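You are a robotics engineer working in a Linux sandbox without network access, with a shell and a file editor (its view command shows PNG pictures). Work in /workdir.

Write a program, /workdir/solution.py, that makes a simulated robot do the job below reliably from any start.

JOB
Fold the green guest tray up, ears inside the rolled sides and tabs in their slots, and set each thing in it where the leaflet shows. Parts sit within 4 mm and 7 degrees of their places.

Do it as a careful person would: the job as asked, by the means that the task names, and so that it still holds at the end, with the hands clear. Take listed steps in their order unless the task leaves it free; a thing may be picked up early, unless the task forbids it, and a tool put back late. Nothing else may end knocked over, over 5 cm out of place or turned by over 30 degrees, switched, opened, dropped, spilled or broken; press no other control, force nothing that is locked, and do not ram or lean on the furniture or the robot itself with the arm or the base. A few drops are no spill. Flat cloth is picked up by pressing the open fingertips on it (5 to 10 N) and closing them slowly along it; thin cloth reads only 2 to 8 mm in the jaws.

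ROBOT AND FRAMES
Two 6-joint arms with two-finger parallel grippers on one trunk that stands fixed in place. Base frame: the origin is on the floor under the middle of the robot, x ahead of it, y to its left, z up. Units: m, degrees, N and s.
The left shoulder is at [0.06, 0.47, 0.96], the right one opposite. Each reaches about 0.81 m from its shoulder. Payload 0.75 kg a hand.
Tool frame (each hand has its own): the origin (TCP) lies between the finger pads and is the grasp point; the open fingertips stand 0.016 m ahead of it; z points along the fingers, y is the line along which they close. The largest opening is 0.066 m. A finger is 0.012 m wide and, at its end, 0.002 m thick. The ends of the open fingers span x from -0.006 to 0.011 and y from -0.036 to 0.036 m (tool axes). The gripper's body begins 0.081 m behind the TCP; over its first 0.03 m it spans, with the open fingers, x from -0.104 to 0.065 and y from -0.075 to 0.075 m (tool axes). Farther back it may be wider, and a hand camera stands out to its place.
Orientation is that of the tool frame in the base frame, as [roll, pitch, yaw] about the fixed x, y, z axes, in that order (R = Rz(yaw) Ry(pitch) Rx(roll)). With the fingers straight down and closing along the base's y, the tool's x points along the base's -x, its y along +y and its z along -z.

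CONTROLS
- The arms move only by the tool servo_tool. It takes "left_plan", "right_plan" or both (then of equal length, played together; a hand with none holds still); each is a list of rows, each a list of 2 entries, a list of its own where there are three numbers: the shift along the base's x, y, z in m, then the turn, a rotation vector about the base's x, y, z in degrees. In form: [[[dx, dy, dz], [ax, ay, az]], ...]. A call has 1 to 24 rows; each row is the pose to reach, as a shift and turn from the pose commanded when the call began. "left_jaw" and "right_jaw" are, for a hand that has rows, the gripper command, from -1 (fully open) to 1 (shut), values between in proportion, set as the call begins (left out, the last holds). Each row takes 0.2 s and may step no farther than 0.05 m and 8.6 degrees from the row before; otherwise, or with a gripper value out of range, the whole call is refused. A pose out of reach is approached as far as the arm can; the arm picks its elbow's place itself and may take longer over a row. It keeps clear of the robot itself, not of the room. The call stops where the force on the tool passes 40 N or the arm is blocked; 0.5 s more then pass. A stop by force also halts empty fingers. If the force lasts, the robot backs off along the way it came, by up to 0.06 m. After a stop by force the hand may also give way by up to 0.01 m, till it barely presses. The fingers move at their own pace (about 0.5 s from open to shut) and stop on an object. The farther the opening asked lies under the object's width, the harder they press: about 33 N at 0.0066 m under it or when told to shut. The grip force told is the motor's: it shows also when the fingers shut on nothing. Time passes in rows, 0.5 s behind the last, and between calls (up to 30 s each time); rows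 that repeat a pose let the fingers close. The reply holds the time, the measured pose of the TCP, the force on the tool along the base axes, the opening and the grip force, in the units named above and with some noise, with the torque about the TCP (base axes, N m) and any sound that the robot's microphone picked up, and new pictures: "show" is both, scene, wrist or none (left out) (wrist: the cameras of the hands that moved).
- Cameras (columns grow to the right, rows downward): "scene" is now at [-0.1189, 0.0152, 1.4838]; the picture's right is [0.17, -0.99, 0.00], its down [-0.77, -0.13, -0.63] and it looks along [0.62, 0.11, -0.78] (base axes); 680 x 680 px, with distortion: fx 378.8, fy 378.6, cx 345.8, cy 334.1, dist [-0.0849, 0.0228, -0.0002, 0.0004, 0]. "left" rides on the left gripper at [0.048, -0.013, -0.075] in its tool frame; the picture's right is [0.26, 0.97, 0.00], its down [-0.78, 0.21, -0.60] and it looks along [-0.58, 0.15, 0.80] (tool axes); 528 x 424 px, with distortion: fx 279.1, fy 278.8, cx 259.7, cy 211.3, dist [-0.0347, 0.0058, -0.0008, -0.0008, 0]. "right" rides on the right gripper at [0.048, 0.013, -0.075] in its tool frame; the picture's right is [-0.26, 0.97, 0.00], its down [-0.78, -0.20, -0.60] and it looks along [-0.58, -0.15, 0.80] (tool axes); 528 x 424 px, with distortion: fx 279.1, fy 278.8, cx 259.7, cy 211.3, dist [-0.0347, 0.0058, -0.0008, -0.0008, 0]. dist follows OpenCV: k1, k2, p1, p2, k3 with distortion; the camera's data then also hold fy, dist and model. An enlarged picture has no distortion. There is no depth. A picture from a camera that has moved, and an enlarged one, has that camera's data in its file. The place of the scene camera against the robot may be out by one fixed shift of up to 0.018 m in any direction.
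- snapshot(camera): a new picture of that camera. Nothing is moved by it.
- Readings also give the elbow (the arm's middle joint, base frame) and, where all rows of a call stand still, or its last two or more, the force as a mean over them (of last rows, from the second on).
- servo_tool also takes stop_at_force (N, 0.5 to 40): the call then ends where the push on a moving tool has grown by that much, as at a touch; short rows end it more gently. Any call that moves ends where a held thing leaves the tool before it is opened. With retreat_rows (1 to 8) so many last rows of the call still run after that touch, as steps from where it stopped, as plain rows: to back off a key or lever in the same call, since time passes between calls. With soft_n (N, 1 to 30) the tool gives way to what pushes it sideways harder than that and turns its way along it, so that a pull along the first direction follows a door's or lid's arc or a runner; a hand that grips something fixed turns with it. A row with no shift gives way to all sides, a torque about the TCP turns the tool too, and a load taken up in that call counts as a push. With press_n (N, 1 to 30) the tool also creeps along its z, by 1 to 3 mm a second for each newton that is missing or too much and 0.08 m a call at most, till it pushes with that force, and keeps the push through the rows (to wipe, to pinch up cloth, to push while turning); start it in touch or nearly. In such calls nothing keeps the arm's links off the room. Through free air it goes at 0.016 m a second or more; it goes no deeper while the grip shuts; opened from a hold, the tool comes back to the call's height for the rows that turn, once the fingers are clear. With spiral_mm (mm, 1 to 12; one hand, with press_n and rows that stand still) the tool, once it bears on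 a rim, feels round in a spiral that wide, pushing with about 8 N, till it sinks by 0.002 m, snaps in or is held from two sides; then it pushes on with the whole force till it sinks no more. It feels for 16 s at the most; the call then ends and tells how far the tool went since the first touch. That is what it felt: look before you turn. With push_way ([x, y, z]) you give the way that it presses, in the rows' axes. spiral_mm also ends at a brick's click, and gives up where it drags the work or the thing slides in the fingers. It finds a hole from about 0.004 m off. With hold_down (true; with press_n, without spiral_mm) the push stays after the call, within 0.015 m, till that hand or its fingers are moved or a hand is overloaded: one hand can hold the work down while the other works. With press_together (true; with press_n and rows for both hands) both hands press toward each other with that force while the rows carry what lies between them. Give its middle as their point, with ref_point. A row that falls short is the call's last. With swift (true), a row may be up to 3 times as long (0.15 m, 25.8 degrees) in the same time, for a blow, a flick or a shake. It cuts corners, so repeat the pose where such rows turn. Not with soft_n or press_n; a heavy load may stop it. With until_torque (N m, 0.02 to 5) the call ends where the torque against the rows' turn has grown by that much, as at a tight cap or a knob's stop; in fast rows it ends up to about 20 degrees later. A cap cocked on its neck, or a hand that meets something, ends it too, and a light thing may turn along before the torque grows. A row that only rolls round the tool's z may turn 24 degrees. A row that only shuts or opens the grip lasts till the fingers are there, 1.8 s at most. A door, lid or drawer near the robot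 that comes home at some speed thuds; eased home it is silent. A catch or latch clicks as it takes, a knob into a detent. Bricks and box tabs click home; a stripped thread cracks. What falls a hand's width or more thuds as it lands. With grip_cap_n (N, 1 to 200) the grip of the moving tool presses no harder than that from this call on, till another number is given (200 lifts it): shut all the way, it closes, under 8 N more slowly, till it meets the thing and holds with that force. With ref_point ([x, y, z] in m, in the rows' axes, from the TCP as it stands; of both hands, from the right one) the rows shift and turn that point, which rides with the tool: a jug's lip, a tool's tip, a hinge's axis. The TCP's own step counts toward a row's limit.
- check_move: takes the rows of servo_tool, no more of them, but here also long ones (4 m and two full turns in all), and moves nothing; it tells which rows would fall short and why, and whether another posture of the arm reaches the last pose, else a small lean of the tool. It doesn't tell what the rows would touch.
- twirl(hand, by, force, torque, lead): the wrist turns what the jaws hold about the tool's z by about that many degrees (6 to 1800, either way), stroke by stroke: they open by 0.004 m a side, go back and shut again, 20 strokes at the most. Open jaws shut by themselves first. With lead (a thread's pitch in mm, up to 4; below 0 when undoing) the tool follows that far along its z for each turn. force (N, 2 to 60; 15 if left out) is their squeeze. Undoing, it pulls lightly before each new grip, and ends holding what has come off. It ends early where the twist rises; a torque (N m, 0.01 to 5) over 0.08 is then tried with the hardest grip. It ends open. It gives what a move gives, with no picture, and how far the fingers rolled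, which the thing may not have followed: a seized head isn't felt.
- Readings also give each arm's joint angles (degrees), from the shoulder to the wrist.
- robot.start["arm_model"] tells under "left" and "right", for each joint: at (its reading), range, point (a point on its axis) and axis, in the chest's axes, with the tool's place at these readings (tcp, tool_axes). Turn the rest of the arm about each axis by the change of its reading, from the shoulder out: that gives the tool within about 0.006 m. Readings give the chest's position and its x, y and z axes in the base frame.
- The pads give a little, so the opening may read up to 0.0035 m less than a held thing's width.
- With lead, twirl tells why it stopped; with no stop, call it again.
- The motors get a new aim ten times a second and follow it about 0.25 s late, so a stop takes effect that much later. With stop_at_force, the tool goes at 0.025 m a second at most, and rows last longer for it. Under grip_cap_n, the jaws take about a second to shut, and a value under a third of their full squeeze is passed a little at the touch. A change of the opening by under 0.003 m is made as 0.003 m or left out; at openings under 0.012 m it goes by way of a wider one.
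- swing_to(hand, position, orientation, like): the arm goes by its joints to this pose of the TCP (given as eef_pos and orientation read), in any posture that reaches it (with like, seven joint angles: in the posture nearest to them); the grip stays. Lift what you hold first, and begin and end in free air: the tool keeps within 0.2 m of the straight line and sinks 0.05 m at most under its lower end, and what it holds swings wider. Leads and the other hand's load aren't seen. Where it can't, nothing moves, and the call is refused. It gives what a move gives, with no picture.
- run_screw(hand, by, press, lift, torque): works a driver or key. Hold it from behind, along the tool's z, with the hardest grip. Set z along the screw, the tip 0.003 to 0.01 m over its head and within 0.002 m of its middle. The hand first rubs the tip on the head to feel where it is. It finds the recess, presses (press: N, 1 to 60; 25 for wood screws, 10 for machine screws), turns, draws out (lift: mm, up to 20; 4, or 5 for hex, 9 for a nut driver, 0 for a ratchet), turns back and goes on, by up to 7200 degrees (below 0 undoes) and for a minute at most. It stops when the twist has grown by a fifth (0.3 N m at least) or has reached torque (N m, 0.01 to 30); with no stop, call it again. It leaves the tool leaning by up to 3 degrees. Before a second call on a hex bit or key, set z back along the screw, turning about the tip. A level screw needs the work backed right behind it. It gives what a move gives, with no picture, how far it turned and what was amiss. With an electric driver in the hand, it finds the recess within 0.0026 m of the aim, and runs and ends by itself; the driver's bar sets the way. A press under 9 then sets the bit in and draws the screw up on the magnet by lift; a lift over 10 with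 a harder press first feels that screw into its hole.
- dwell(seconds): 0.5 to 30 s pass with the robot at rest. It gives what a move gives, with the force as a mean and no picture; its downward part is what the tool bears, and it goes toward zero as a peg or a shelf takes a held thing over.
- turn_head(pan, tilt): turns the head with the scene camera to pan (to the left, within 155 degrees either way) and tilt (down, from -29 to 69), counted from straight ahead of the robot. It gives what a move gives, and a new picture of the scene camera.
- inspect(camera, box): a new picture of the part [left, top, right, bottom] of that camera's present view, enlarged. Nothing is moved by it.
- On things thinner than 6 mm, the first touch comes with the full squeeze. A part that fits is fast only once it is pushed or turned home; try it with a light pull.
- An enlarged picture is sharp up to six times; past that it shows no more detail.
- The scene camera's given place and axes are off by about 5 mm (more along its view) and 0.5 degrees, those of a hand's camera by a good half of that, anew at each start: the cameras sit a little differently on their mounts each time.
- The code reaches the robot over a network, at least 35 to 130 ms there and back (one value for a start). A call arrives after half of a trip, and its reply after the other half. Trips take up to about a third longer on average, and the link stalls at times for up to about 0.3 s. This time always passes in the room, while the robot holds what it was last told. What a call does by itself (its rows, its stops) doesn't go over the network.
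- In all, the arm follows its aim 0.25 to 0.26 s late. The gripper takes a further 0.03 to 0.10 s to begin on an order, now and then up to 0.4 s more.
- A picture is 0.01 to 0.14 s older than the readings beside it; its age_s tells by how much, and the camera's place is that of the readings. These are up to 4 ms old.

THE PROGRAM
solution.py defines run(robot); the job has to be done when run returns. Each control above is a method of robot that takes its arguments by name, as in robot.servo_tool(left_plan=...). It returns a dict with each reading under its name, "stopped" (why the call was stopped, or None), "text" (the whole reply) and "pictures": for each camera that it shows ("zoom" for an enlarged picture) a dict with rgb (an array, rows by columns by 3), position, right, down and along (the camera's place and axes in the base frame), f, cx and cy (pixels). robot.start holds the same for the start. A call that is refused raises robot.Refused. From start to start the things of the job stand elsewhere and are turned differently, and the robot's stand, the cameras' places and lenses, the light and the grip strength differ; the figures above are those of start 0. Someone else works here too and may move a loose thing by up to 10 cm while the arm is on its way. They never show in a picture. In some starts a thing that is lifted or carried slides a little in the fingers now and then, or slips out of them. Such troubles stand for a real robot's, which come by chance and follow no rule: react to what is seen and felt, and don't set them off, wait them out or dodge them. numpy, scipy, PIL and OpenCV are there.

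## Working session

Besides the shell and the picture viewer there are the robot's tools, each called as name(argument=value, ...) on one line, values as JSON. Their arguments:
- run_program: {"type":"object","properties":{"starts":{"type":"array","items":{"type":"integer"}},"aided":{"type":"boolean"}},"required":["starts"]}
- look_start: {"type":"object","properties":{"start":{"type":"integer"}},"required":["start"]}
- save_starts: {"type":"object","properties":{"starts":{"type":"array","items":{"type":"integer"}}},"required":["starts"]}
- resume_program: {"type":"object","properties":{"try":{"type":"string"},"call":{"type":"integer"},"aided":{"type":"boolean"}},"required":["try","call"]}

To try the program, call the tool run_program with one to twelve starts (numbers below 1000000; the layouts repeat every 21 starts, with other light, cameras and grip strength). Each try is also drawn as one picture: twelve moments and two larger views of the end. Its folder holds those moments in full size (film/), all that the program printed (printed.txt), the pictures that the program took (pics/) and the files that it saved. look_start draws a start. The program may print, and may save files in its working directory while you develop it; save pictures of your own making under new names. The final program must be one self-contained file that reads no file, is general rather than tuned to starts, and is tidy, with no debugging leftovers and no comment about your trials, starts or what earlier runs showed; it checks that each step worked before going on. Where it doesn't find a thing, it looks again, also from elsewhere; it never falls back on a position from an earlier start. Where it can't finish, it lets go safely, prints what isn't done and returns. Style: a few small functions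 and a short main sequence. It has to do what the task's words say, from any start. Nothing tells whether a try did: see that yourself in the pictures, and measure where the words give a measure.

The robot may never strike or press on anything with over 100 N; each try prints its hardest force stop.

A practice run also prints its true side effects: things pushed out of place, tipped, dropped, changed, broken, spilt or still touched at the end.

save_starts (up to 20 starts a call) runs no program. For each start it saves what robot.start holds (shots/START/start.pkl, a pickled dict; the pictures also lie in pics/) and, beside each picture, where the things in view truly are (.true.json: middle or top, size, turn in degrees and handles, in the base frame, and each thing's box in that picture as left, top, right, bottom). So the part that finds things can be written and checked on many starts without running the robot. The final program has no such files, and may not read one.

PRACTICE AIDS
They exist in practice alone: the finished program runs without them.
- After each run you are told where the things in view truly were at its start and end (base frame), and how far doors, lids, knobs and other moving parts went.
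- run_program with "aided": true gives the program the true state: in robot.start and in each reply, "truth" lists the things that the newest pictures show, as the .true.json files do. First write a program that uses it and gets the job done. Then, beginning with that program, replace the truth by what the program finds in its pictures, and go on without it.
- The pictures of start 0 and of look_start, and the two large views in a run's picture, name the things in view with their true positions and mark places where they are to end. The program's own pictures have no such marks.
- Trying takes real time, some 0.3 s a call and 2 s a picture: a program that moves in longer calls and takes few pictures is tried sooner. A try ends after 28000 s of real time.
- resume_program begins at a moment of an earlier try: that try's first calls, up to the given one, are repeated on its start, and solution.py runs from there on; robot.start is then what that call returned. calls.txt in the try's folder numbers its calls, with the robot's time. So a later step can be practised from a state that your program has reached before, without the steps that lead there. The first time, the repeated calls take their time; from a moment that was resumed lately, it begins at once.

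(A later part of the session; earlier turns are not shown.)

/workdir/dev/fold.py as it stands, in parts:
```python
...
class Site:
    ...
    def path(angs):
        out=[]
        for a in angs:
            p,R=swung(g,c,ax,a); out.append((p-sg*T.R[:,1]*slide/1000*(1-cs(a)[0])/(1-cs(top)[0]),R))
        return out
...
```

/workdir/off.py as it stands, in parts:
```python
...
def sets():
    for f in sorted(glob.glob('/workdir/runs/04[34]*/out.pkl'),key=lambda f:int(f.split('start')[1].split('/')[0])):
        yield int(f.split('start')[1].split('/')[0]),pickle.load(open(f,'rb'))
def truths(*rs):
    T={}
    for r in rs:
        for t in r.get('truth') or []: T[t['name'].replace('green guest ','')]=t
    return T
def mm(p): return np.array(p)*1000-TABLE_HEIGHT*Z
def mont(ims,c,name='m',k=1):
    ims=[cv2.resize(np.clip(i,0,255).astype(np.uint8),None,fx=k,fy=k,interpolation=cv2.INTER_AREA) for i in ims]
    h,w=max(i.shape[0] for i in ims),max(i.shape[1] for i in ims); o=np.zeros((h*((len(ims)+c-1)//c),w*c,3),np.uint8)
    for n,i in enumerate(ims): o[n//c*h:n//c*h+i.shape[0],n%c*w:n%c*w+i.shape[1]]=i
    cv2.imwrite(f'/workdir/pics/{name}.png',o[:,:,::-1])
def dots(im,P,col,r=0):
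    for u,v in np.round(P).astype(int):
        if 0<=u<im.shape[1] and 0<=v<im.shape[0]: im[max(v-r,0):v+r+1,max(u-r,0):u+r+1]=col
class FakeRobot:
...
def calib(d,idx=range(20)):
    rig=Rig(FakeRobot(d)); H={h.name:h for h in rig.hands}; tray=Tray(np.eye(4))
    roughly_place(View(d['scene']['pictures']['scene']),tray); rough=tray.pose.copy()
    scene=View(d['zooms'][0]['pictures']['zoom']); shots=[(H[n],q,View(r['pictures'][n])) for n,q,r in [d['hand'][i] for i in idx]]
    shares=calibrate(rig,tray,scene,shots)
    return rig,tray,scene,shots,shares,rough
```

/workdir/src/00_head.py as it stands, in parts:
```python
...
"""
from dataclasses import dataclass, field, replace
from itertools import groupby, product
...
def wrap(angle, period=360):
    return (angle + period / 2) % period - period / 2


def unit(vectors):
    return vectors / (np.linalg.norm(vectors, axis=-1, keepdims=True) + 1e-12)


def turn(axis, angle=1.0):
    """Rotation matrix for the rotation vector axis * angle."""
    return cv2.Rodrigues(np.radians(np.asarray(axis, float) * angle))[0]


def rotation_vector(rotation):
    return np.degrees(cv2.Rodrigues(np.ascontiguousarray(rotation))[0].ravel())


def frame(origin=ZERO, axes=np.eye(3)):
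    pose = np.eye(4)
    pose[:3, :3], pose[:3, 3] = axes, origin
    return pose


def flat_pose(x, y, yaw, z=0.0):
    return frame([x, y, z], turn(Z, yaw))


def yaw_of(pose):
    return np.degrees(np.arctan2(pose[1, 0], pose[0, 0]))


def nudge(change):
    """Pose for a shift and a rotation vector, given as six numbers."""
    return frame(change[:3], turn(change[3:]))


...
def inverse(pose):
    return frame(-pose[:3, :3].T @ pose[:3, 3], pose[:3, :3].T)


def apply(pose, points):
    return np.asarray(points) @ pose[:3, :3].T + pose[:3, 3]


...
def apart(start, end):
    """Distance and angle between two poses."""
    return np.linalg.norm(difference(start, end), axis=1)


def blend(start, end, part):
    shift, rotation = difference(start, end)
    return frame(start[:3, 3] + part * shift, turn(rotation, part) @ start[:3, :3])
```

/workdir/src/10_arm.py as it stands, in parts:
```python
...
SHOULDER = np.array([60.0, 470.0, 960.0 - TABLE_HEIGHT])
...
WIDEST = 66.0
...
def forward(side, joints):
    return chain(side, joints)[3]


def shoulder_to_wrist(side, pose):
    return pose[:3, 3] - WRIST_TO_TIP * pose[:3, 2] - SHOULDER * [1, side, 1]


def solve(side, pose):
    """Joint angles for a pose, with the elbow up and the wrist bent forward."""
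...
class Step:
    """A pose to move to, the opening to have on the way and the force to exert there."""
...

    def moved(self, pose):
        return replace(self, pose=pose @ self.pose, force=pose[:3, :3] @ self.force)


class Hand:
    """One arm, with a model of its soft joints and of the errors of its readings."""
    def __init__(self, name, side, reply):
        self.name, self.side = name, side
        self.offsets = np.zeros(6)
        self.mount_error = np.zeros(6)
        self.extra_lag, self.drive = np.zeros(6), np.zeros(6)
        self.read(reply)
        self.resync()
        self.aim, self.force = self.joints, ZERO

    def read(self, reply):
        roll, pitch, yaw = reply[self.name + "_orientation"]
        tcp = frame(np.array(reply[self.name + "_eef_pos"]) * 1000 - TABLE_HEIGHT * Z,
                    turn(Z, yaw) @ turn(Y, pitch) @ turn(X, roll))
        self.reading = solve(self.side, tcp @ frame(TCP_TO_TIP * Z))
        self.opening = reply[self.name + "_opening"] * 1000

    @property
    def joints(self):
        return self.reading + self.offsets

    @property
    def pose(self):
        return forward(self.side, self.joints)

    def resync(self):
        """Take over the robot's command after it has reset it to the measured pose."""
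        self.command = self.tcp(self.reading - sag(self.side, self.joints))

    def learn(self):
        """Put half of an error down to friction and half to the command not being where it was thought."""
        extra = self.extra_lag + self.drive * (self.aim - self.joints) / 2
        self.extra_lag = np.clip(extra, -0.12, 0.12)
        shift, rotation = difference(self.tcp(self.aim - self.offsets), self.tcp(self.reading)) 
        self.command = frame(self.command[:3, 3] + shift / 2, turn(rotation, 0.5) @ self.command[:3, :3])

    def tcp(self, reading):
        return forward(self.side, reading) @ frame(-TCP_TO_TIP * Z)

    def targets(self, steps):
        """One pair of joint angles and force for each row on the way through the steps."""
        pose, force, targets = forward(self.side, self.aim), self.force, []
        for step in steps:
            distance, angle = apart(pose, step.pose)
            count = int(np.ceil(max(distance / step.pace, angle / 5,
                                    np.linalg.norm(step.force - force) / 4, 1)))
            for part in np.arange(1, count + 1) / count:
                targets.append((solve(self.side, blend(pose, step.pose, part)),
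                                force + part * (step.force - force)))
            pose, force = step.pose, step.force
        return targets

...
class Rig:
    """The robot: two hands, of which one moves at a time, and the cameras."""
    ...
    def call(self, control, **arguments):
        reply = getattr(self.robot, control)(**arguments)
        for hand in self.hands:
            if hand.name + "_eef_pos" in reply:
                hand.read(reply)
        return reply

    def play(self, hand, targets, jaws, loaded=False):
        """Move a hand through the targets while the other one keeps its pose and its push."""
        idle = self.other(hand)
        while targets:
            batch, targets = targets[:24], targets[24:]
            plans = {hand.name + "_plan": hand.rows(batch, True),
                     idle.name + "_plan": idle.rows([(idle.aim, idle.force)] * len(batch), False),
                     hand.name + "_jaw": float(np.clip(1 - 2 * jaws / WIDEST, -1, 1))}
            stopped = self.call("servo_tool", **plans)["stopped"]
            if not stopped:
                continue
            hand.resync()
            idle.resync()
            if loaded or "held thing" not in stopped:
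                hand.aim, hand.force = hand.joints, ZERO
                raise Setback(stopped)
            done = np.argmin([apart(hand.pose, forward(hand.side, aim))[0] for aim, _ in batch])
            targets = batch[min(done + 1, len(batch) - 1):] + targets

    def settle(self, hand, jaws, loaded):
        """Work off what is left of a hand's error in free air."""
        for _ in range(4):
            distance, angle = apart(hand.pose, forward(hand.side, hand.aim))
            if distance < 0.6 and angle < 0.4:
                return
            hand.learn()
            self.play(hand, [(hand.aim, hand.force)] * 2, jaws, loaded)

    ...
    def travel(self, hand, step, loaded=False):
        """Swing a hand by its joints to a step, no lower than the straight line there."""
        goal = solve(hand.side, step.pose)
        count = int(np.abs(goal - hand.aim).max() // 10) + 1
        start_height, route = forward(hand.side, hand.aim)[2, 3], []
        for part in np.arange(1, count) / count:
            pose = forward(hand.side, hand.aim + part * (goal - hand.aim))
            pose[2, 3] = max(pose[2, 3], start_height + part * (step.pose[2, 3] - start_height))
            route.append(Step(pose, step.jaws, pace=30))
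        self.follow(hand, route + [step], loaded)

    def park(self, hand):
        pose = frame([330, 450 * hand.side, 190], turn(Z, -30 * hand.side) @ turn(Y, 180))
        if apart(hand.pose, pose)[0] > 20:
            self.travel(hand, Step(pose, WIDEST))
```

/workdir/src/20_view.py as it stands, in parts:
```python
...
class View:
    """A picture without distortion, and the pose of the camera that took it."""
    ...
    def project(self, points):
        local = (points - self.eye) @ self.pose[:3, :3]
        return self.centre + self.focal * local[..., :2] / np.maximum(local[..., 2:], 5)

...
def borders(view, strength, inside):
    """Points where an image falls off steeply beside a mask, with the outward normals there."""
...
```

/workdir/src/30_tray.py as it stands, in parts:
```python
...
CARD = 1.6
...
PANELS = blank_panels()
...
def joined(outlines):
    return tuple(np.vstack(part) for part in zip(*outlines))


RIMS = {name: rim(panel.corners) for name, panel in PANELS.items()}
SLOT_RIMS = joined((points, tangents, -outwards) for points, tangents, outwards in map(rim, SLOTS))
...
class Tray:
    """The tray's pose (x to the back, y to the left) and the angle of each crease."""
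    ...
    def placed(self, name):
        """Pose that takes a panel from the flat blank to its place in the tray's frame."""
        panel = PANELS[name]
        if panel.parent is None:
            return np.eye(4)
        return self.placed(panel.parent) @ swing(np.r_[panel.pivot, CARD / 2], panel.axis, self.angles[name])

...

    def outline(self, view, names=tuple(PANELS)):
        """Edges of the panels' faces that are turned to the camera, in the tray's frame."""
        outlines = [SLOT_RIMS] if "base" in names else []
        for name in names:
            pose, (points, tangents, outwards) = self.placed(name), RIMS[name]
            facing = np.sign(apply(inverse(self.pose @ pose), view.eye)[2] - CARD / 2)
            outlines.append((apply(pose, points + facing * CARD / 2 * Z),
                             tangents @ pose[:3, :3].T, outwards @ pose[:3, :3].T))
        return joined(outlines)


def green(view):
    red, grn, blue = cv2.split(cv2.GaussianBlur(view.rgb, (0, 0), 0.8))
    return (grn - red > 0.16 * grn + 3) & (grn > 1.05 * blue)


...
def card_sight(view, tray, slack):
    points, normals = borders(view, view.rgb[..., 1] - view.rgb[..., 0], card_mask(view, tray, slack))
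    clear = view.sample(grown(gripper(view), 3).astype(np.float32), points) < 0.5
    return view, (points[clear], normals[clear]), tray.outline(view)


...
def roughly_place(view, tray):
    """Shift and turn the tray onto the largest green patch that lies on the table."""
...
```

View /workdir/start0/pics/000_scene.png

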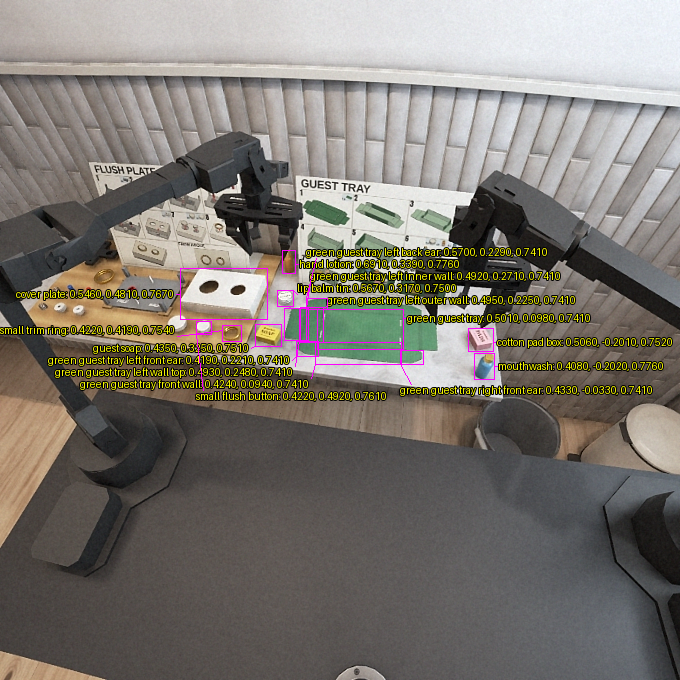

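```bash
cd /workdir && python3 - <<'EOF'
import re
s=open('src/10_arm.py').read()
s=s.replace('''    def moved(self, pose):
        return replace(self, pose=pose @ self.pose, force=pose[:3, :3] @ self.force)
''','''    def moved(self, pose):
        """The step as seen from a frame in which its own has this pose, mirrored or not."""
        mirror = np.diag([1, np.sign(np.linalg.det(pose)), 1, 1])
        return replace(self, pose=pose @ self.pose @ mirror, force=pose[:3, :3] @ self.force)
''')
s=s.replace('''        self.offsets = np.zeros(6)
        self.mount_error = np.zeros(6)
''','''        self.offsets, self.foot_error, self.mount_error = np.zeros(6), np.eye(4), np.eye(4)
''')
s=s.replace('''    @property
    def pose(self):
        return forward(self.side, self.joints)
''','''    @property
    def pose(self):
        return self.pose_at(self.joints)

    def pose_at(self, joints):
        return self.foot_error @ forward(self.side, joints)

    def joints_for(self, pose):
        return solve(self.side, inverse(self.foot_error) @ pose)

    def camera(self, reading, stated):
        """True pose of the hand's camera, from the pose that the robot states for it."""
        mount = inverse(forward(self.side, reading)) @ stated
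        return self.pose_at(reading + self.offsets) @ mount @ self.mount_error
''')
s=s.replace("self.tcp(self.reading)) \n","self.tcp(self.reading))\n")
s=s.replace("pose, force, targets = forward(self.side, self.aim), self.force, []","pose, force, targets = self.pose_at(self.aim), self.force, []")
s=s.replace('''                targets.append((solve(self.side, blend(pose, step.pose, part)),
                                force + part * (step.force - force)))''','''                targets.append((self.joints_for(blend(pose, step.pose, part)),
                                force + part * (step.force - force)))''')
s=s.replace("forward(hand.side, aim))[0]","hand.pose_at(aim))[0]")
s=s.replace("apart(hand.pose, forward(hand.side, hand.aim))","apart(hand.pose, hand.pose_at(hand.aim))")
s=s.replace("goal = solve(hand.side, step.pose)","goal = hand.joints_for(step.pose)")
s=s.replace("forward(hand.side, hand.aim)[2, 3], []","hand.pose_at(hand.aim)[2, 3], []")
s=s.replace("pose = forward(hand.side, hand.aim + part * (goal - hand.aim))","pose = hand.pose_at(hand.aim + part * (goal - hand.aim))")
open('src/10_arm.py','w').write(s)
EOF
cat > src/40_calib.py <<'EOF'
# ---------------------------------------------------------------- calibration

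SCENE_SPREAD = [10, 10, 10, 0.6, 0.6, 0.6]
HAND_SPREAD = [2, 1, 1, 4, 2.5, 2.5,        # joints
               5, 3, 2, 0.4, 0.4, 0.1,      # foot of the arm
               3, 3, 3, 0.4, 0.4, 0.4]      # mount of the camera
VIEWPOINTS = [(-90, 120, 120, 5, 90, 180), (-130, 40, 120, 20, 90, 170), (-110, 60, 120, 35, 110, 150),
              (-120, 150, 110, 15, 20, 200), (-40, 190, 150, 10, 180, 135), (-60, 170, 110, 20, 90, 90),
              (30, 260, 130, 0, 90, 90), (-20, 130, 120, 30, 130, 45)]


def finger_outline():
    """The edges of the open fingertips that the hand's camera sees."""
    near, far = np.array([7.8, 33.75, 0.7]), np.array([-2.3, 33.2, 0.7])
    edges = ((near - 0.5 * Y, far, Z - Y), (near, near + [3.9, 9.6, -20], X + Z / 2), (far, far + [-7, 1.9, -20], -Y))
    parts = np.linspace(0.1, 0.9, 8)[:, None]
    outline = joined((start + parts * (end - start), [unit(end - start)] * 8, [unit(outward)] * 8)
                     for start, end, outward in edges)
    return joined([outline, [part * [1, -1, 1] for part in outline]])


def finger_sight(views):
    """What stays dark in all views of a hand is its fingers."""
    darkness = np.clip(150 - np.percentile([view.rgb.max(2) for view in views], 85, axis=0), 0, 100)
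    view = copy(views[0])
    return view, borders(view, darkness.astype(np.float32), darkness > 60), finger_outline()


def photograph_blank(rig, tray, hand):
    """Readings and views of one hand from several places over the blank."""
    shots = []
    for x, y, z, lean, toward, azimuth in VIEWPOINTS:
        step = Step(frame([x, y, z], pointing(lean, toward, azimuth)), WIDEST)
        pose = step.moved(tray.pose @ mirror(1, hand.side)).pose
        while np.linalg.norm(shoulder_to_wrist(hand.side, pose)) > 585:
            pose[:2, 3] -= 10 * unit(shoulder_to_wrist(hand.side, pose)[:2])
        rig.travel(hand, Step(pose, WIDEST, exact=len(shots) % 3 == 0))
        shots.append((rig.hand_view(hand), hand.reading))
    rig.park(hand)
    return shots


def calibrate(rig, tray, scene, shots):
    """Find the errors of the joints and cameras from pictures of the flat blank."""
    def model(numbers):
        blank = flat_pose(*numbers[:3])
        pairs = [(scene.stated @ nudge(numbers[3:9]), blank)]
        for hand, (offsets, foot, mount) in zip(rig.hands, numbers[9:].reshape(2, 3, 6)):
            shoulder = frame(SHOULDER * [1, hand.side, 1])
            hand.offsets, hand.mount_error = offsets, nudge(mount)
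            hand.foot_error = shoulder @ nudge(foot) @ inverse(shoulder)
            cameras = [hand.camera(reading, view.stated) for view, reading in shots[hand]]
            fingers = hand.pose_at(shots[hand][0][1] + offsets)
            pairs += [(camera, blank) for camera in cameras] + [(cameras[0], fingers)]
        return pairs

    fingers = {hand: finger_sight([view for view, _ in shots[hand]]) for hand in rig.hands}
    numbers = np.r_[tray.pose[:2, 3], yaw_of(tray.pose), np.zeros(42)]
    start, spread = numbers, np.r_[30, 30, 5, SCENE_SPREAD, HAND_SPREAD * 2]
    for slack, gates in ((25, (60, 40, 28, 18, 12)), (6, (12, 7, 4, 2.5, 2))):
        sights = [card_sight(scene, tray, slack)]
        for hand in rig.hands:
            sights += [card_sight(view, tray, slack) for view, _ in shots[hand]] + [fingers[hand]]
        numbers, shares = fit(model, sights, start, spread, gates, numbers)
        tray.pose = flat_pose(*numbers[:3])
    rig.scene_error = scene.pose @ inverse(scene.stated)
    for hand in rig.hands:
        hand.aim = hand.joints
    return shares


EOF
python3 - <<'EOF'
s=open('/workdir/src/00_head.py').read()
s=s.replace("from dataclasses","from copy import copy\nfrom dataclasses")
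s=s.replace('''def yaw_of(pose):''','''def mirror(face, side):
    return np.diag([face, side, 1.0, 1.0])


def pointing(lean, toward, azimuth):
    """Axes of a hand that points down, its body leaning to one azimuth and its camera on another."""
    return turn(turn(Z, toward) @ Y, lean) @ turn(Z, azimuth + 180) @ turn(Y, 180)


def yaw_of(pose):''')
open('/workdir/src/00_head.py','w').write(s)
EOF
grep -n "mx" t14.py | head -5; python3 - <<'EOF'
import pickle
d=pickle.load(open('/workdir/runs/044_start0/out.pkl','rb')) if __import__('os').path.exists('/workdir/runs/044_start0/out.pkl') else None
import glob
f=glob.glob('/workdir/runs/04[34]*/out.pkl')[0]; d=pickle.load(open(f,'rb'))
z=d['zooms'][0]; print(z.keys()); print({k:(v if k!='rgb' else v.shape) for k,v in z['pictures']['zoom'].items()})
print(d['hand'][0][2].keys())
EOF
```

```text
12:    mx={n:np.percentile([View(r['pictures'][n]).rgb.max(2) for m_,q,r in d['hand'] if m_==n],85,axis=0) for n in H}
13:    out[s]=dict(L=L,T=T['tray'],mx=mx)
16:mont([np.dstack([out[s]['mx'][n][60:260,100:440]]*3) for s in (0,1,15) for n in ('left','right')],2,k=2)
dict_keys(['stopped', '3.43 times; it has an f, cx and cy of its own', 'truth', 'pictures'])
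{'position': array([-1.1860e-01,  1.0000e-04,  1.4825e+00]), 'right': array([ 0.0014, -1.    ,  0.    ]), 'down': array([-0.7881, -0.0011, -0.6155]), 'along': array([ 0.6155,  0.0009, -0.7881]), 'f': 1333.7, 'cx': 353.3, 'cy': 370.1, 'age_s': 0.043, 'rgb': (680, 680, 3)}
dict_keys(['stopped', 'taken', 'truth', 'pictures'])
```

```bash
cd /workdir && python3 - <<'EOF'
s=open('src/10_arm.py').read()
s=s.rstrip('\n')+'''

    def hand_view(self, hand):
        view = View(self.robot.snapshot(camera=hand.name)["pictures"][hand.name])
        view.pose = hand.camera(hand.reading, view.stated)
        return view

    def turn_head(self, pan, tilt):
        self.scene_picture = self.call("turn_head", pan=pan, tilt=tilt)["pictures"]["scene"]
        return View(self.scene_picture, self.scene_error)

    def zoom(self, point, size):
        """Enlarged view of the scene camera, so many mm across at a point."""
        whole = View(self.scene_picture, self.scene_error)
        half = whole.focal[0] * size / 2 / ((point - whole.eye) @ whole.pose[:3, 2])
        middle = np.clip(whole.project(point), half, np.array(whole.rgb.shape[1::-1]) - 1 - half)
        reply = self.robot.inspect(camera="scene", box=[int(edge) for edge in np.r_[middle - half, middle + half]])
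        return View(reply["pictures"]["zoom"], self.scene_error)


'''
open('src/10_arm.py','w').write(s)
s=open('off.py').read()
s=s[:s.index('def calib')]+'''def calib(d,idx=(0,1,2,3,5,6,7,8)):
    rig=Rig(FakeRobot(d)); tray=Tray(np.eye(4))
    roughly_place(View(d['scene']['pictures']['scene']),tray); rough=tray.pose.copy()
    scene=View(d['zooms'][0]['pictures']['zoom']); shots={}
    for k,h in enumerate(rig.hands):
        shots[h]=[(View(r['pictures'][n]),q) for n,q,r in [d['hand'][10*k+i] for i in idx]]
        for v,q in shots[h]: v.pose=h.camera(q,v.stated)
    shares=calibrate(rig,tray,scene,shots)
    return rig,tray,scene,shots,shares,rough
'''
open('off.py','w').write(s)
EOF
cat > t19.py <<'EOF'
exec(open('off.py').read())
from multiprocessing import Pool
def one(a):
    s,d=a; t=time.time(); rig,tray,scene,shots,shares,rough=calib(d); T=truths(d['scene'],*d['zooms'])['tray']
    print(s,round(time.time()-t),'blank err',tray.pose[:2,3]-mm(T['centre'])[:2],round(wrap(yaw_of(tray.pose)-T['yaw']-90,180),2),'min share',shares.min().round(2),shares[[0,9,18]])
    for h in rig.hands: print('    ',h.offsets,apply(h.foot_error,SHOULDER*[1,h.side,1])-SHOULDER*[1,h.side,1],rotation_vector(h.foot_error[:3,:3]),h.mount_error[:3,3],rotation_vector(h.mount_error[:3,:3]))
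    return s,(rig.scene_error,[(h.offsets,h.foot_error,h.mount_error) for h in rig.hands],tray.pose)
with Pool(2) as p: pickle.dump(dict(p.map(one,list(sets()))),open('cal.pkl','wb'))
EOF
OMP_NUM_THREADS=1 OPENBLAS_NUM_THREADS=1 python3 t19.py
```

```text
0 15 blank err [ 4.56 -4.54] -0.43 min share 0.2 [0.96 0.2  0.2 ]
     [-1.08  0.86 -0.42  2.06 -3.14  3.05] [-4.6  -2.16 -1.01] [-0.54 -0.41 -0.  ] [-2.36  0.83  2.22] [-0.15  0.46  0.16]
     [-0.18  0.88 -0.64 -0.49  1.63 -0.18] [2.96 0.94 0.88] [ 0.08 -0.37 -0.  ] [ 0.06 -0.02 -0.45] [-0.04  0.03  0.2 ]
1 15 blank err [-7.13  3.28] 0.8 min share 0.19 [0.94 0.19 0.2 ]
     [ 0.63  0.08  0.29 -0.68  2.66 -0.91] [ 2.19 -0.93  1.09] [-0.06 -0.02  0.  ] [-0.33 -1.43 -2.6 ] [-0.22  0.03  0.13]
     [ 1.09  0.64 -0.08 -2.24  0.82 -3.11] [1.24 1.74 1.56] [ 0.33 -0.01  0.  ] [-0.24  0.88  2.55] [ 0.23 -0.12  0.32]
12 14 blank err [ 0.93 -1.57] -0.1 min share 0.18 [0.96 0.18 0.21]
     [-0.97  0.36  0.31  2.45 -1.3  -1.67] [-0.09 -2.54 -0.97] [-0.23 -0.54 -0.  ] [-1.27  2.84 -1.45] [ 0.06 -0.12 -0.15]
     [-0.37  0.24 -0.    0.4   1.4  -5.28] [ 3.95  2.45 -1.7 ] [ 0.25 -0.18 -0.  ] [-1.53  0.65  2.97] [0.08 0.44 0.36]
13 14 blank err [-31.7   15.68] 2.35 min share 0.16 [0.95 0.18 0.18]
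     [ 0.2   1.8   1.43  1.39  1.11 -4.2 ] [15.28 -2.19 -0.93] [ 0.27 -0.15  0.  ] [ 1.71  2.27 -6.24] [-1.21 -1.03 -0.53]
     [ 4.85  0.86  0.13 -6.34 -1.45  0.22] [-11.29   2.46  -1.73] [-0.03 -0.82  0.01] [-0.54 -0.59 -1.6 ] [ 0.21  0.24 -0.02]
19 13 blank err [-2.32  2.65] -0.13 min share 0.19 [0.95 0.2  0.19]
     [ 0.64  0.77 -0.08 -1.24  0.98  0.88] [-1.21  1.35  0.04] [-0.27 -0.56  0.  ] [-0.3  -1.15  0.85] [0.17 0.53 0.22]
     [-0.69  0.4  -0.4   3.56  0.1  -0.59] [-2.09 -1.64 -1.35] [ 0.31 -0.18 -0.  ] [-1.7   1.92  4.52] [-0.07 -0.16 -0.04]
6 14 blank err [1.83 0.43] 0.19 min share 0.2 [0.95 0.2  0.2 ]
     [ 0.01 -0.12  0.03 -0.54 -0.72  3.59] [ 0.11 -0.72 -0.56] [-0.1   0.07  0.  ] [-0.58  2.03  0.22] [ 0.1  -0.01 -0.09]
     [-0.06  0.67  0.01  0.31  0.17  0.86] [2.6  1.29 0.57] [ 0.16 -0.44 -0.  ] [-2.31 -0.49  3.86] [-0.21 -0.03  0.17]
7 13 blank err [-0.38 -0.52] -0.18 min share 0.19 [0.96 0.19 0.19]
     [-0.4   0.64 -0.35 -0.03 -0.99 -1.22] [-2.35  1.04 -0.51] [ 0.13 -0.55 -0.  ] [-2.75 -0.09 -2.91] [ 0.14 -0.14 -0.08]
     [-0.34  0.77 -0.09  1.08 -0.04  0.9 ] [-0.83 -1.   -2.48] [ 0.29 -0.85 -0.  ] [ 0.93  0.31 -1.6 ] [0.17 0.14 0.28]
10 14 blank err [-6.18 -2.23] -0.24 min share 0.18 [0.96 0.19 0.18]
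     [-0.01  0.17 -0.25 -0.51  2.24  2.19] [ 2.6  -0.4  -1.33] [-0.06  0.06 -0.  ] [-2.02  2.68  0.78] [ 0.11 -0.01 -0.18]
     [-0.84 -0.06  0.5   2.67  1.88  0.63] [ 0.82 -0.75  1.54] [ 0.11  0.04 -0.  ] [ 1.29 -1.58 -5.  ] [ 0.05 -0.21 -0.12]
11 14 blank err [1.96 0.77] 0.01 min share 0.2 [0.96 0.2  0.2 ]
     [-0.65  0.55  0.02  2.25  0.14 -1.88] [ 1.47 -1.79 -1.87] [-0.2  -0.71 -0.  ] [-0.88  0.47 -0.52] [-0.04 -0.35  0.01]
     [ 1.95 -0.19  0.16 -4.25 -2.24  0.51] [-0.75  1.68 -1.14] [0.09 0.06 0.  ] [3.53 0.39 1.75] [0.04 0.01 0.  ]
15 14 blank err [1.78 1.98] -0.34 min share 0.24 [0.95 0.26 0.24]
     [ 0.8   0.33  0.4  -2.85 -1.7  -0.09] [-1.14  2.07  1.28] [-0.1  -0.46  0.  ] [ 0.8  -4.55  4.18] [-0.15  0.06  0.05]
     [-0.94  0.2  -0.27  3.65 -1.53 -1.65] [-2.54 -1.55 -2.52] [ 0.26 -0.1  -0.  ] [ 2.13 -2.37  6.47] [-0.23 -0.22  0.03]
18 13 blank err [ 4.8  -3.58] -0.29 min share 0.19 [0.95 0.19 0.21]
     [ 0.16  0.65 -0.42 -1.71 -2.92 -3.25] [-2.17 -1.11  0.4 ] [-0.15 -0.18  0.  ] [ 0.18  1.53 -0.74] [-0.26 -0.03 -0.02]
     [-1.54  0.06  0.12  3.23  0.7   0.58] [ 2.35  0.54 -0.4 ] [ 0.23 -0.04 -0.  ] [ 0.63 -3.89  0.47] [-0.3  -0.25  0.42]
```

```bash
cd /workdir && python3 - <<'EOF'
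s=open('src/40_calib.py').read()
a=s.index("def calibrate")
s=s[:a]+'''def calibrate(rig, tray, scene, shots):
    """Find the errors of the joints and cameras from pictures of the flat blank."""
    def model(numbers):
        cameras, fingers = [scene.stated @ nudge(numbers[3:9])], []
        for hand, (offsets, foot, mount) in zip(rig.hands, numbers[9:].reshape(2, 3, 6)):
            shoulder = frame(SHOULDER * [1, hand.side, 1])
            hand.offsets, hand.mount_error = offsets, nudge(mount)
            hand.foot_error = shoulder @ nudge(foot) @ inverse(shoulder)
            cameras += [hand.camera(reading, view.stated) for view, reading in shots[hand]]
            fingers.append((cameras[-1], hand.pose_at(shots[hand][-1][1] + offsets)))
        return [(camera, flat_pose(*numbers[:3])) for camera in cameras] + fingers

    views = [scene] + [view for hand in rig.hands for view, _ in shots[hand]]
    fingers = [finger_sight([view for view, _ in shots[hand]]) for hand in rig.hands]
    prior, spread = np.r_[tray.pose[:2, 3], yaw_of(tray.pose), np.zeros(42)], np.r_[30, 30, 5, SCENE_SPREAD, HAND_SPREAD * 2]
    numbers = prior
    for slack, extra, gates in ((25, [], (60, 40, 28, 18, 12)), (6, fingers, (12, 12, 7, 4, 2.5, 2, 2))):
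        sights = [card_sight(view, tray, slack) for view in views] + extra
        numbers, shares = fit(model, sights, prior, spread, gates, numbers)
        tray.pose = flat_pose(*numbers[:3])
    rig.scene_error = scene.pose @ inverse(scene.stated)
    for hand in rig.hands:
        hand.aim = hand.joints
    return np.median(shares) > 0.7 and shares[0] > 0.7


'''
open('src/40_calib.py','w').write(s)
EOF
sed -i "s/'min share',shares.min().round(2),shares\[\[0,9,18\]\]/shares/" t19.py
OMP_NUM_THREADS=1 OPENBLAS_NUM_THREADS=1 python3 t19.py | grep -A2 -E "^13|^0" ; OMP_NUM_THREADS=1 python3 - <<'EOF'
exec(open('/workdir/off.py').read())
cal=pickle.load(open('/workdir/cal.pkl','rb'))
for s,d in sets():
    T=truths(d['scene'],*d['zooms'])['tray']; print(s,cal[s][2][:2,3]-mm(T['centre'])[:2],end='; ')
EOF
```

```text
0 17 blank err [ 4.44 -2.67] -0.4 True
     [-1.    0.72 -0.3   2.09 -3.15  3.05] [-4.37 -1.48 -0.28] [-0.49 -0.32 -0.  ] [-2.06  0.24  2.08] [-0.26  0.4   0.14]
     [-0.01  0.94 -0.71 -0.41  1.51 -0.06] [ 2.76  0.12 -1.77] [ 0.13 -0.62 -0.  ] [0.27 1.16 0.39] [0.21 0.06 0.12]
--
13 22 blank err [-31.47   9.05] 2.23 False
     [ 0.59  2.97  1.29 -1.08  0.26 -0.65] [14.86  0.25  1.45] [ 1.06 -0.25  0.  ] [-5.64  4.51  8.39] [-1.73 -0.58  0.2 ]
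     [ 4.58  0.14  0.68 -6.44 -1.47  0.1 ] [-10.88   0.48   0.4 ] [-0.35 -0.42  0.01] [-1.44 -2.2  -2.17] [-0.06  0.33  0.19]
0 [ 4.44 -2.67]; 1 [-6.5   0.83]; 6 [ 1.   -0.76]; 7 [-1.   -2.55]; 10 [-6.36 -0.64]; 11 [1.9  1.97]; 12 [ 0.09 -2.  ]; 13 [-31.47   9.05]; 15 [1.68 0.84]; 18 [ 4.86 -2.13]; 19 [-2.37  2.74]; 
```

```bash
cd /workdir && cat > t20.py <<'EOF'
exec(open('off.py').read())
d=dict(sets())[13]
_fit=fit; ims=[]
def fit(model,sights,prior,spread,gates,start=None):
    x=start
    for g in gates:
        x,sh=_fit(model,sights,prior,spread,(g,),x); print(g,sh,x[:3]-prior[:3],x[9:15],x[27:33])
        if g in (60,) :
            for (v,seen,ol),(cam,th) in list(zip(sights,model(prior)))[1:9]:
                v.pose=cam; im=v.rgb.copy(); dots(im,seen[0],(255,0,0)); dots(im,v.project(apply(th,ol[0])),(255,255,0),1); ims.append(im)
    return x,sh
calib(d); mont(ims,4,k=0.7)
EOF
OMP_NUM_THREADS=1 python3 t20.py
```

```text
60 [0.99 0.99 0.99 0.99 0.99 0.99 0.99 0.99 0.98 0.99 0.98 0.99 0.99 1.   0.99 0.99 0.99] [-5.72  1.81  1.17] [ 1.05  1.04  0.5  -0.88  2.02 -3.22] [ 0.59  0.52  0.46 -1.27  0.79  1.61]
40 [0.98 0.98 0.98 0.98 0.97 0.99 0.98 0.99 0.98 0.99 0.95 0.98 0.98 0.99 0.99 0.99 0.98] [-2.09 10.54  0.96] [ 2.04  1.31  0.59 -0.18  2.65 -2.92] [ 3.38  0.2   0.55 -4.28 -0.52  0.79]
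28 [0.98 0.91 0.96 0.95 0.84 0.94 0.9  0.9  0.93 0.99 0.95 0.98 0.98 1.   0.99 0.99 0.98] [-2.29 13.2   1.74] [ 2.37  1.83  0.65 -0.33  2.55 -2.15] [ 4.41  0.18  0.65 -5.71 -1.42  0.23]
18 [0.98 0.9  0.8  0.67 0.79 0.86 0.89 0.88 0.8  0.99 0.92 0.98 0.98 0.99 0.98 0.99 0.98] [-3.55 12.69  2.11] [ 2.25  2.16  0.91 -0.47  2.01 -1.58] [ 4.57  0.15  0.69 -6.15 -1.51  0.24]
12 [0.98 0.89 0.71 0.61 0.76 0.81 0.77 0.88 0.78 0.99 0.92 0.98 0.98 0.98 0.98 0.99 0.98] [-3.6  13.35  2.22] [ 2.18  2.34  1.35 -0.37  1.6  -1.21] [ 4.56  0.19  0.65 -6.32 -1.56  0.22]
12 [0.98 0.88 0.76 0.61 0.88 0.85 0.76 0.88 0.83 0.99 0.92 0.98 0.98 0.98 0.98 0.99 0.98 0.02 0.22] [-7.05 14.21  2.59] [ 2.02  2.48  1.8  -0.8   1.42 -0.75] [ 4.82  0.09  0.79 -6.43 -1.54  0.13]
12 [0.98 0.79 0.68 0.59 0.87 0.84 0.76 0.88 0.75 0.99 0.92 0.98 0.98 0.98 0.98 0.99 0.98 0.05 0.22] [-9.18 14.22  2.81] [ 1.87  2.49  1.87 -1.05  1.42 -0.56] [ 5.    0.05  0.82 -6.45 -1.52  0.13]
7 [0.97 0.7  0.52 0.48 0.77 0.78 0.58 0.6  0.58 0.98 0.91 0.98 0.98 0.98 0.98 0.99 0.97 0.05 0.2 ] [-8.4  12.13  2.8 ] [ 1.41  2.7   1.79 -0.92  0.75 -0.33] [ 4.86  0.08  0.76 -6.47 -1.49  0.08]
4 [0.97 0.61 0.34 0.44 0.63 0.74 0.44 0.54 0.38 0.98 0.9  0.96 0.98 0.98 0.96 0.98 0.95 0.04 0.19] [-7.59 10.58  2.73] [ 0.95  3.01  1.41 -0.92  0.52 -0.47] [ 4.74  0.14  0.69 -6.45 -1.47  0.07]
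2.5 [0.95 0.51 0.25 0.38 0.5  0.69 0.2  0.47 0.32 0.96 0.88 0.92 0.97 0.98 0.96 0.97 0.92 0.04 0.19] [-6.7   9.59  2.62] [ 0.72  3.2   1.11 -1.02  0.42 -0.49] [ 4.6   0.16  0.67 -6.44 -1.47  0.08]
2 [0.95 0.5  0.24 0.38 0.45 0.67 0.18 0.46 0.28 0.95 0.87 0.92 0.97 0.97 0.95 0.97 0.92 0.03 0.18] [-6.57  9.38  2.59] [ 0.61  3.11  1.18 -1.05  0.29 -0.58] [ 4.57  0.14  0.68 -6.44 -1.47  0.1 ]
2 [0.95 0.5  0.25 0.38 0.46 0.67 0.17 0.42 0.28 0.95 0.87 0.92 0.97 0.97 0.95 0.97 0.92 0.04 0.18] [-6.75  9.66  2.61] [ 0.59  2.97  1.29 -1.08  0.26 -0.65] [ 4.58  0.14  0.68 -6.44 -1.47  0.1 ]
```

View /workdir/pics/m.png

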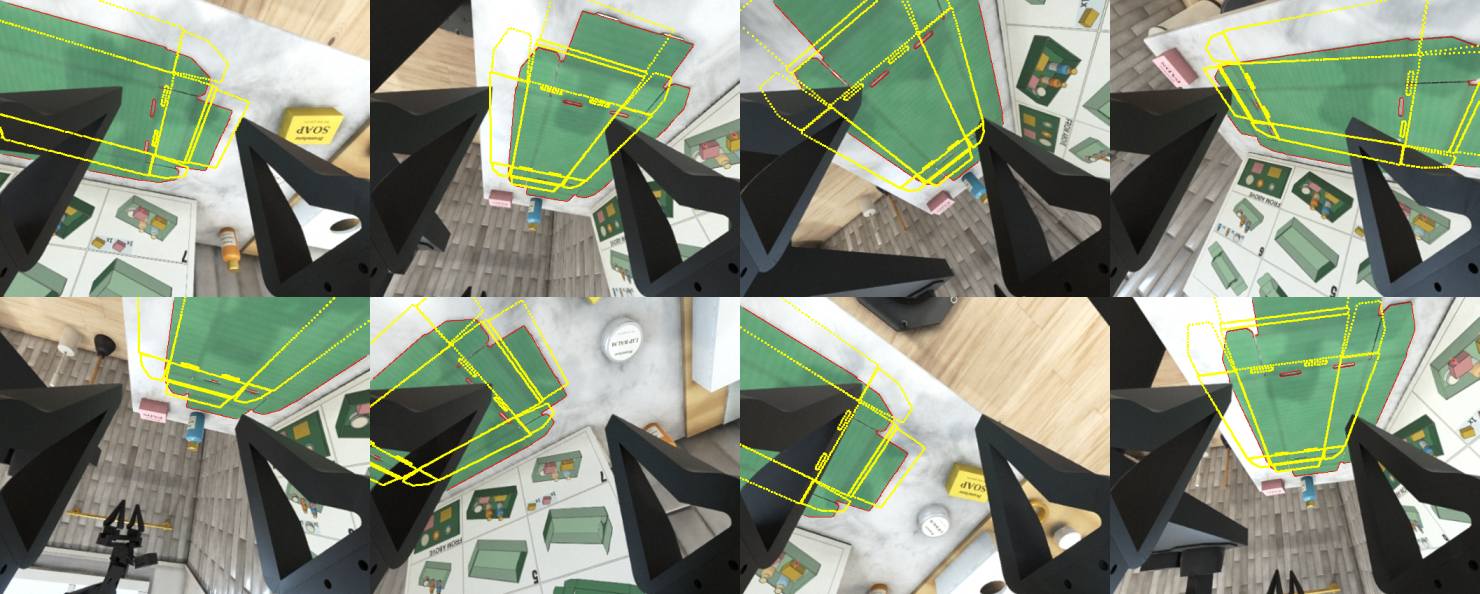

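```bash
cd /workdir && python3 - <<'EOF'
s=open('src/30_tray.py').read()
a=s.index("    def outline(self"); b=s.index("def green(")
s=s[:a]+'''    def outline(self, view):
        """The edges that bound the tray in a view, in the tray's frame."""
        eye, outlines, polygons = apply(inverse(self.pose), view.eye), [], []
        for name, (points, tangents, outwards) in RIMS.items():
            pose = self.placed(name)
            facing = np.sign(apply(inverse(pose), eye)[2] - CARD / 2)
            polygons.append(apply(pose, PANELS[name].corners))
            outlines.append((apply(pose, points + facing * CARD / 2 * Z),
                             tangents @ pose[:3, :3].T, outwards @ pose[:3, :3].T))
        points, tangents, outwards = joined(outlines)
        free = ~np.any([in_line(eye, polygon, points + 3 * outwards) for polygon in polygons], 0)
        return joined([SLOT_RIMS, (points[free], tangents[free], outwards[free])])


def in_line(eye, polygon, points):
    """Which points lie before or behind a convex polygon, as seen from the eye."""
    sides = np.cross(polygon - eye, np.roll(polygon, -1, 0) - eye)
    return ((points - eye) @ sides.T * np.sign(sides[0] @ (polygon[2] - eye)) > 0).all(1)


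'''+s[b:]
open('src/30_tray.py','w').write(s)
EOF
OMP_NUM_THREADS=1 OPENBLAS_NUM_THREADS=1 python3 t19.py | grep -A2 -E "^13|blank" | grep -E "blank|^--" ; OMP_NUM_THREADS=1 python3 t20.py | cut -c1-200 | tail -3
```

```text
6 18 blank err [ 1.09 -0.77] 0.1 True
7 17 blank err [-1.03 -2.59] -0.24 True
12 19 blank err [ 0.1  -2.01] -0.15 True
13 20 blank err [-4.3  -1.98] -0.07 True
19 18 blank err [-2.35  2.75] -0.15 True
0 17 blank err [ 4.45 -2.66] -0.4 True
1 18 blank err [-6.54  0.9 ] 0.72 True
10 19 blank err [-6.2  -0.72] -0.2 True
11 17 blank err [1.9  1.98] 0.09 True
15 19 blank err [1.71 0.93] -0.34 True
18 16 blank err [ 4.86 -2.15] -0.26 True
2.5 [0.95 0.96 0.95 0.93 0.95 0.98 0.95 0.95 0.92 0.96 0.86 0.87 0.97 0.98 0.95 0.96 0.88 0.18 0.19] [20.33 -1.19  0.32] [-0.99  0.54  0.2   2.67  1.23 -1.21] [ 2.31  0.32  0.58 -6.44 -1.47  0.07]
2 [0.94 0.96 0.94 0.92 0.94 0.97 0.94 0.95 0.91 0.95 0.86 0.87 0.96 0.97 0.94 0.96 0.88 0.18 0.18] [20.43 -1.37  0.31] [-1.    0.63  0.18  2.68  1.23 -1.22] [ 2.29  0.29  0.6  -6.44 -1.47  0.08]
2 [0.94 0.96 0.94 0.92 0.94 0.97 0.94 0.95 0.91 0.95 0.86 0.87 0.96 0.97 0.94 0.96 0.88 0.18 0.18] [20.43 -1.37  0.31] [-1.    0.63  0.18  2.68  1.23 -1.22] [ 2.29  0.28  0.6  -6.44 -1.47  0.09]
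```

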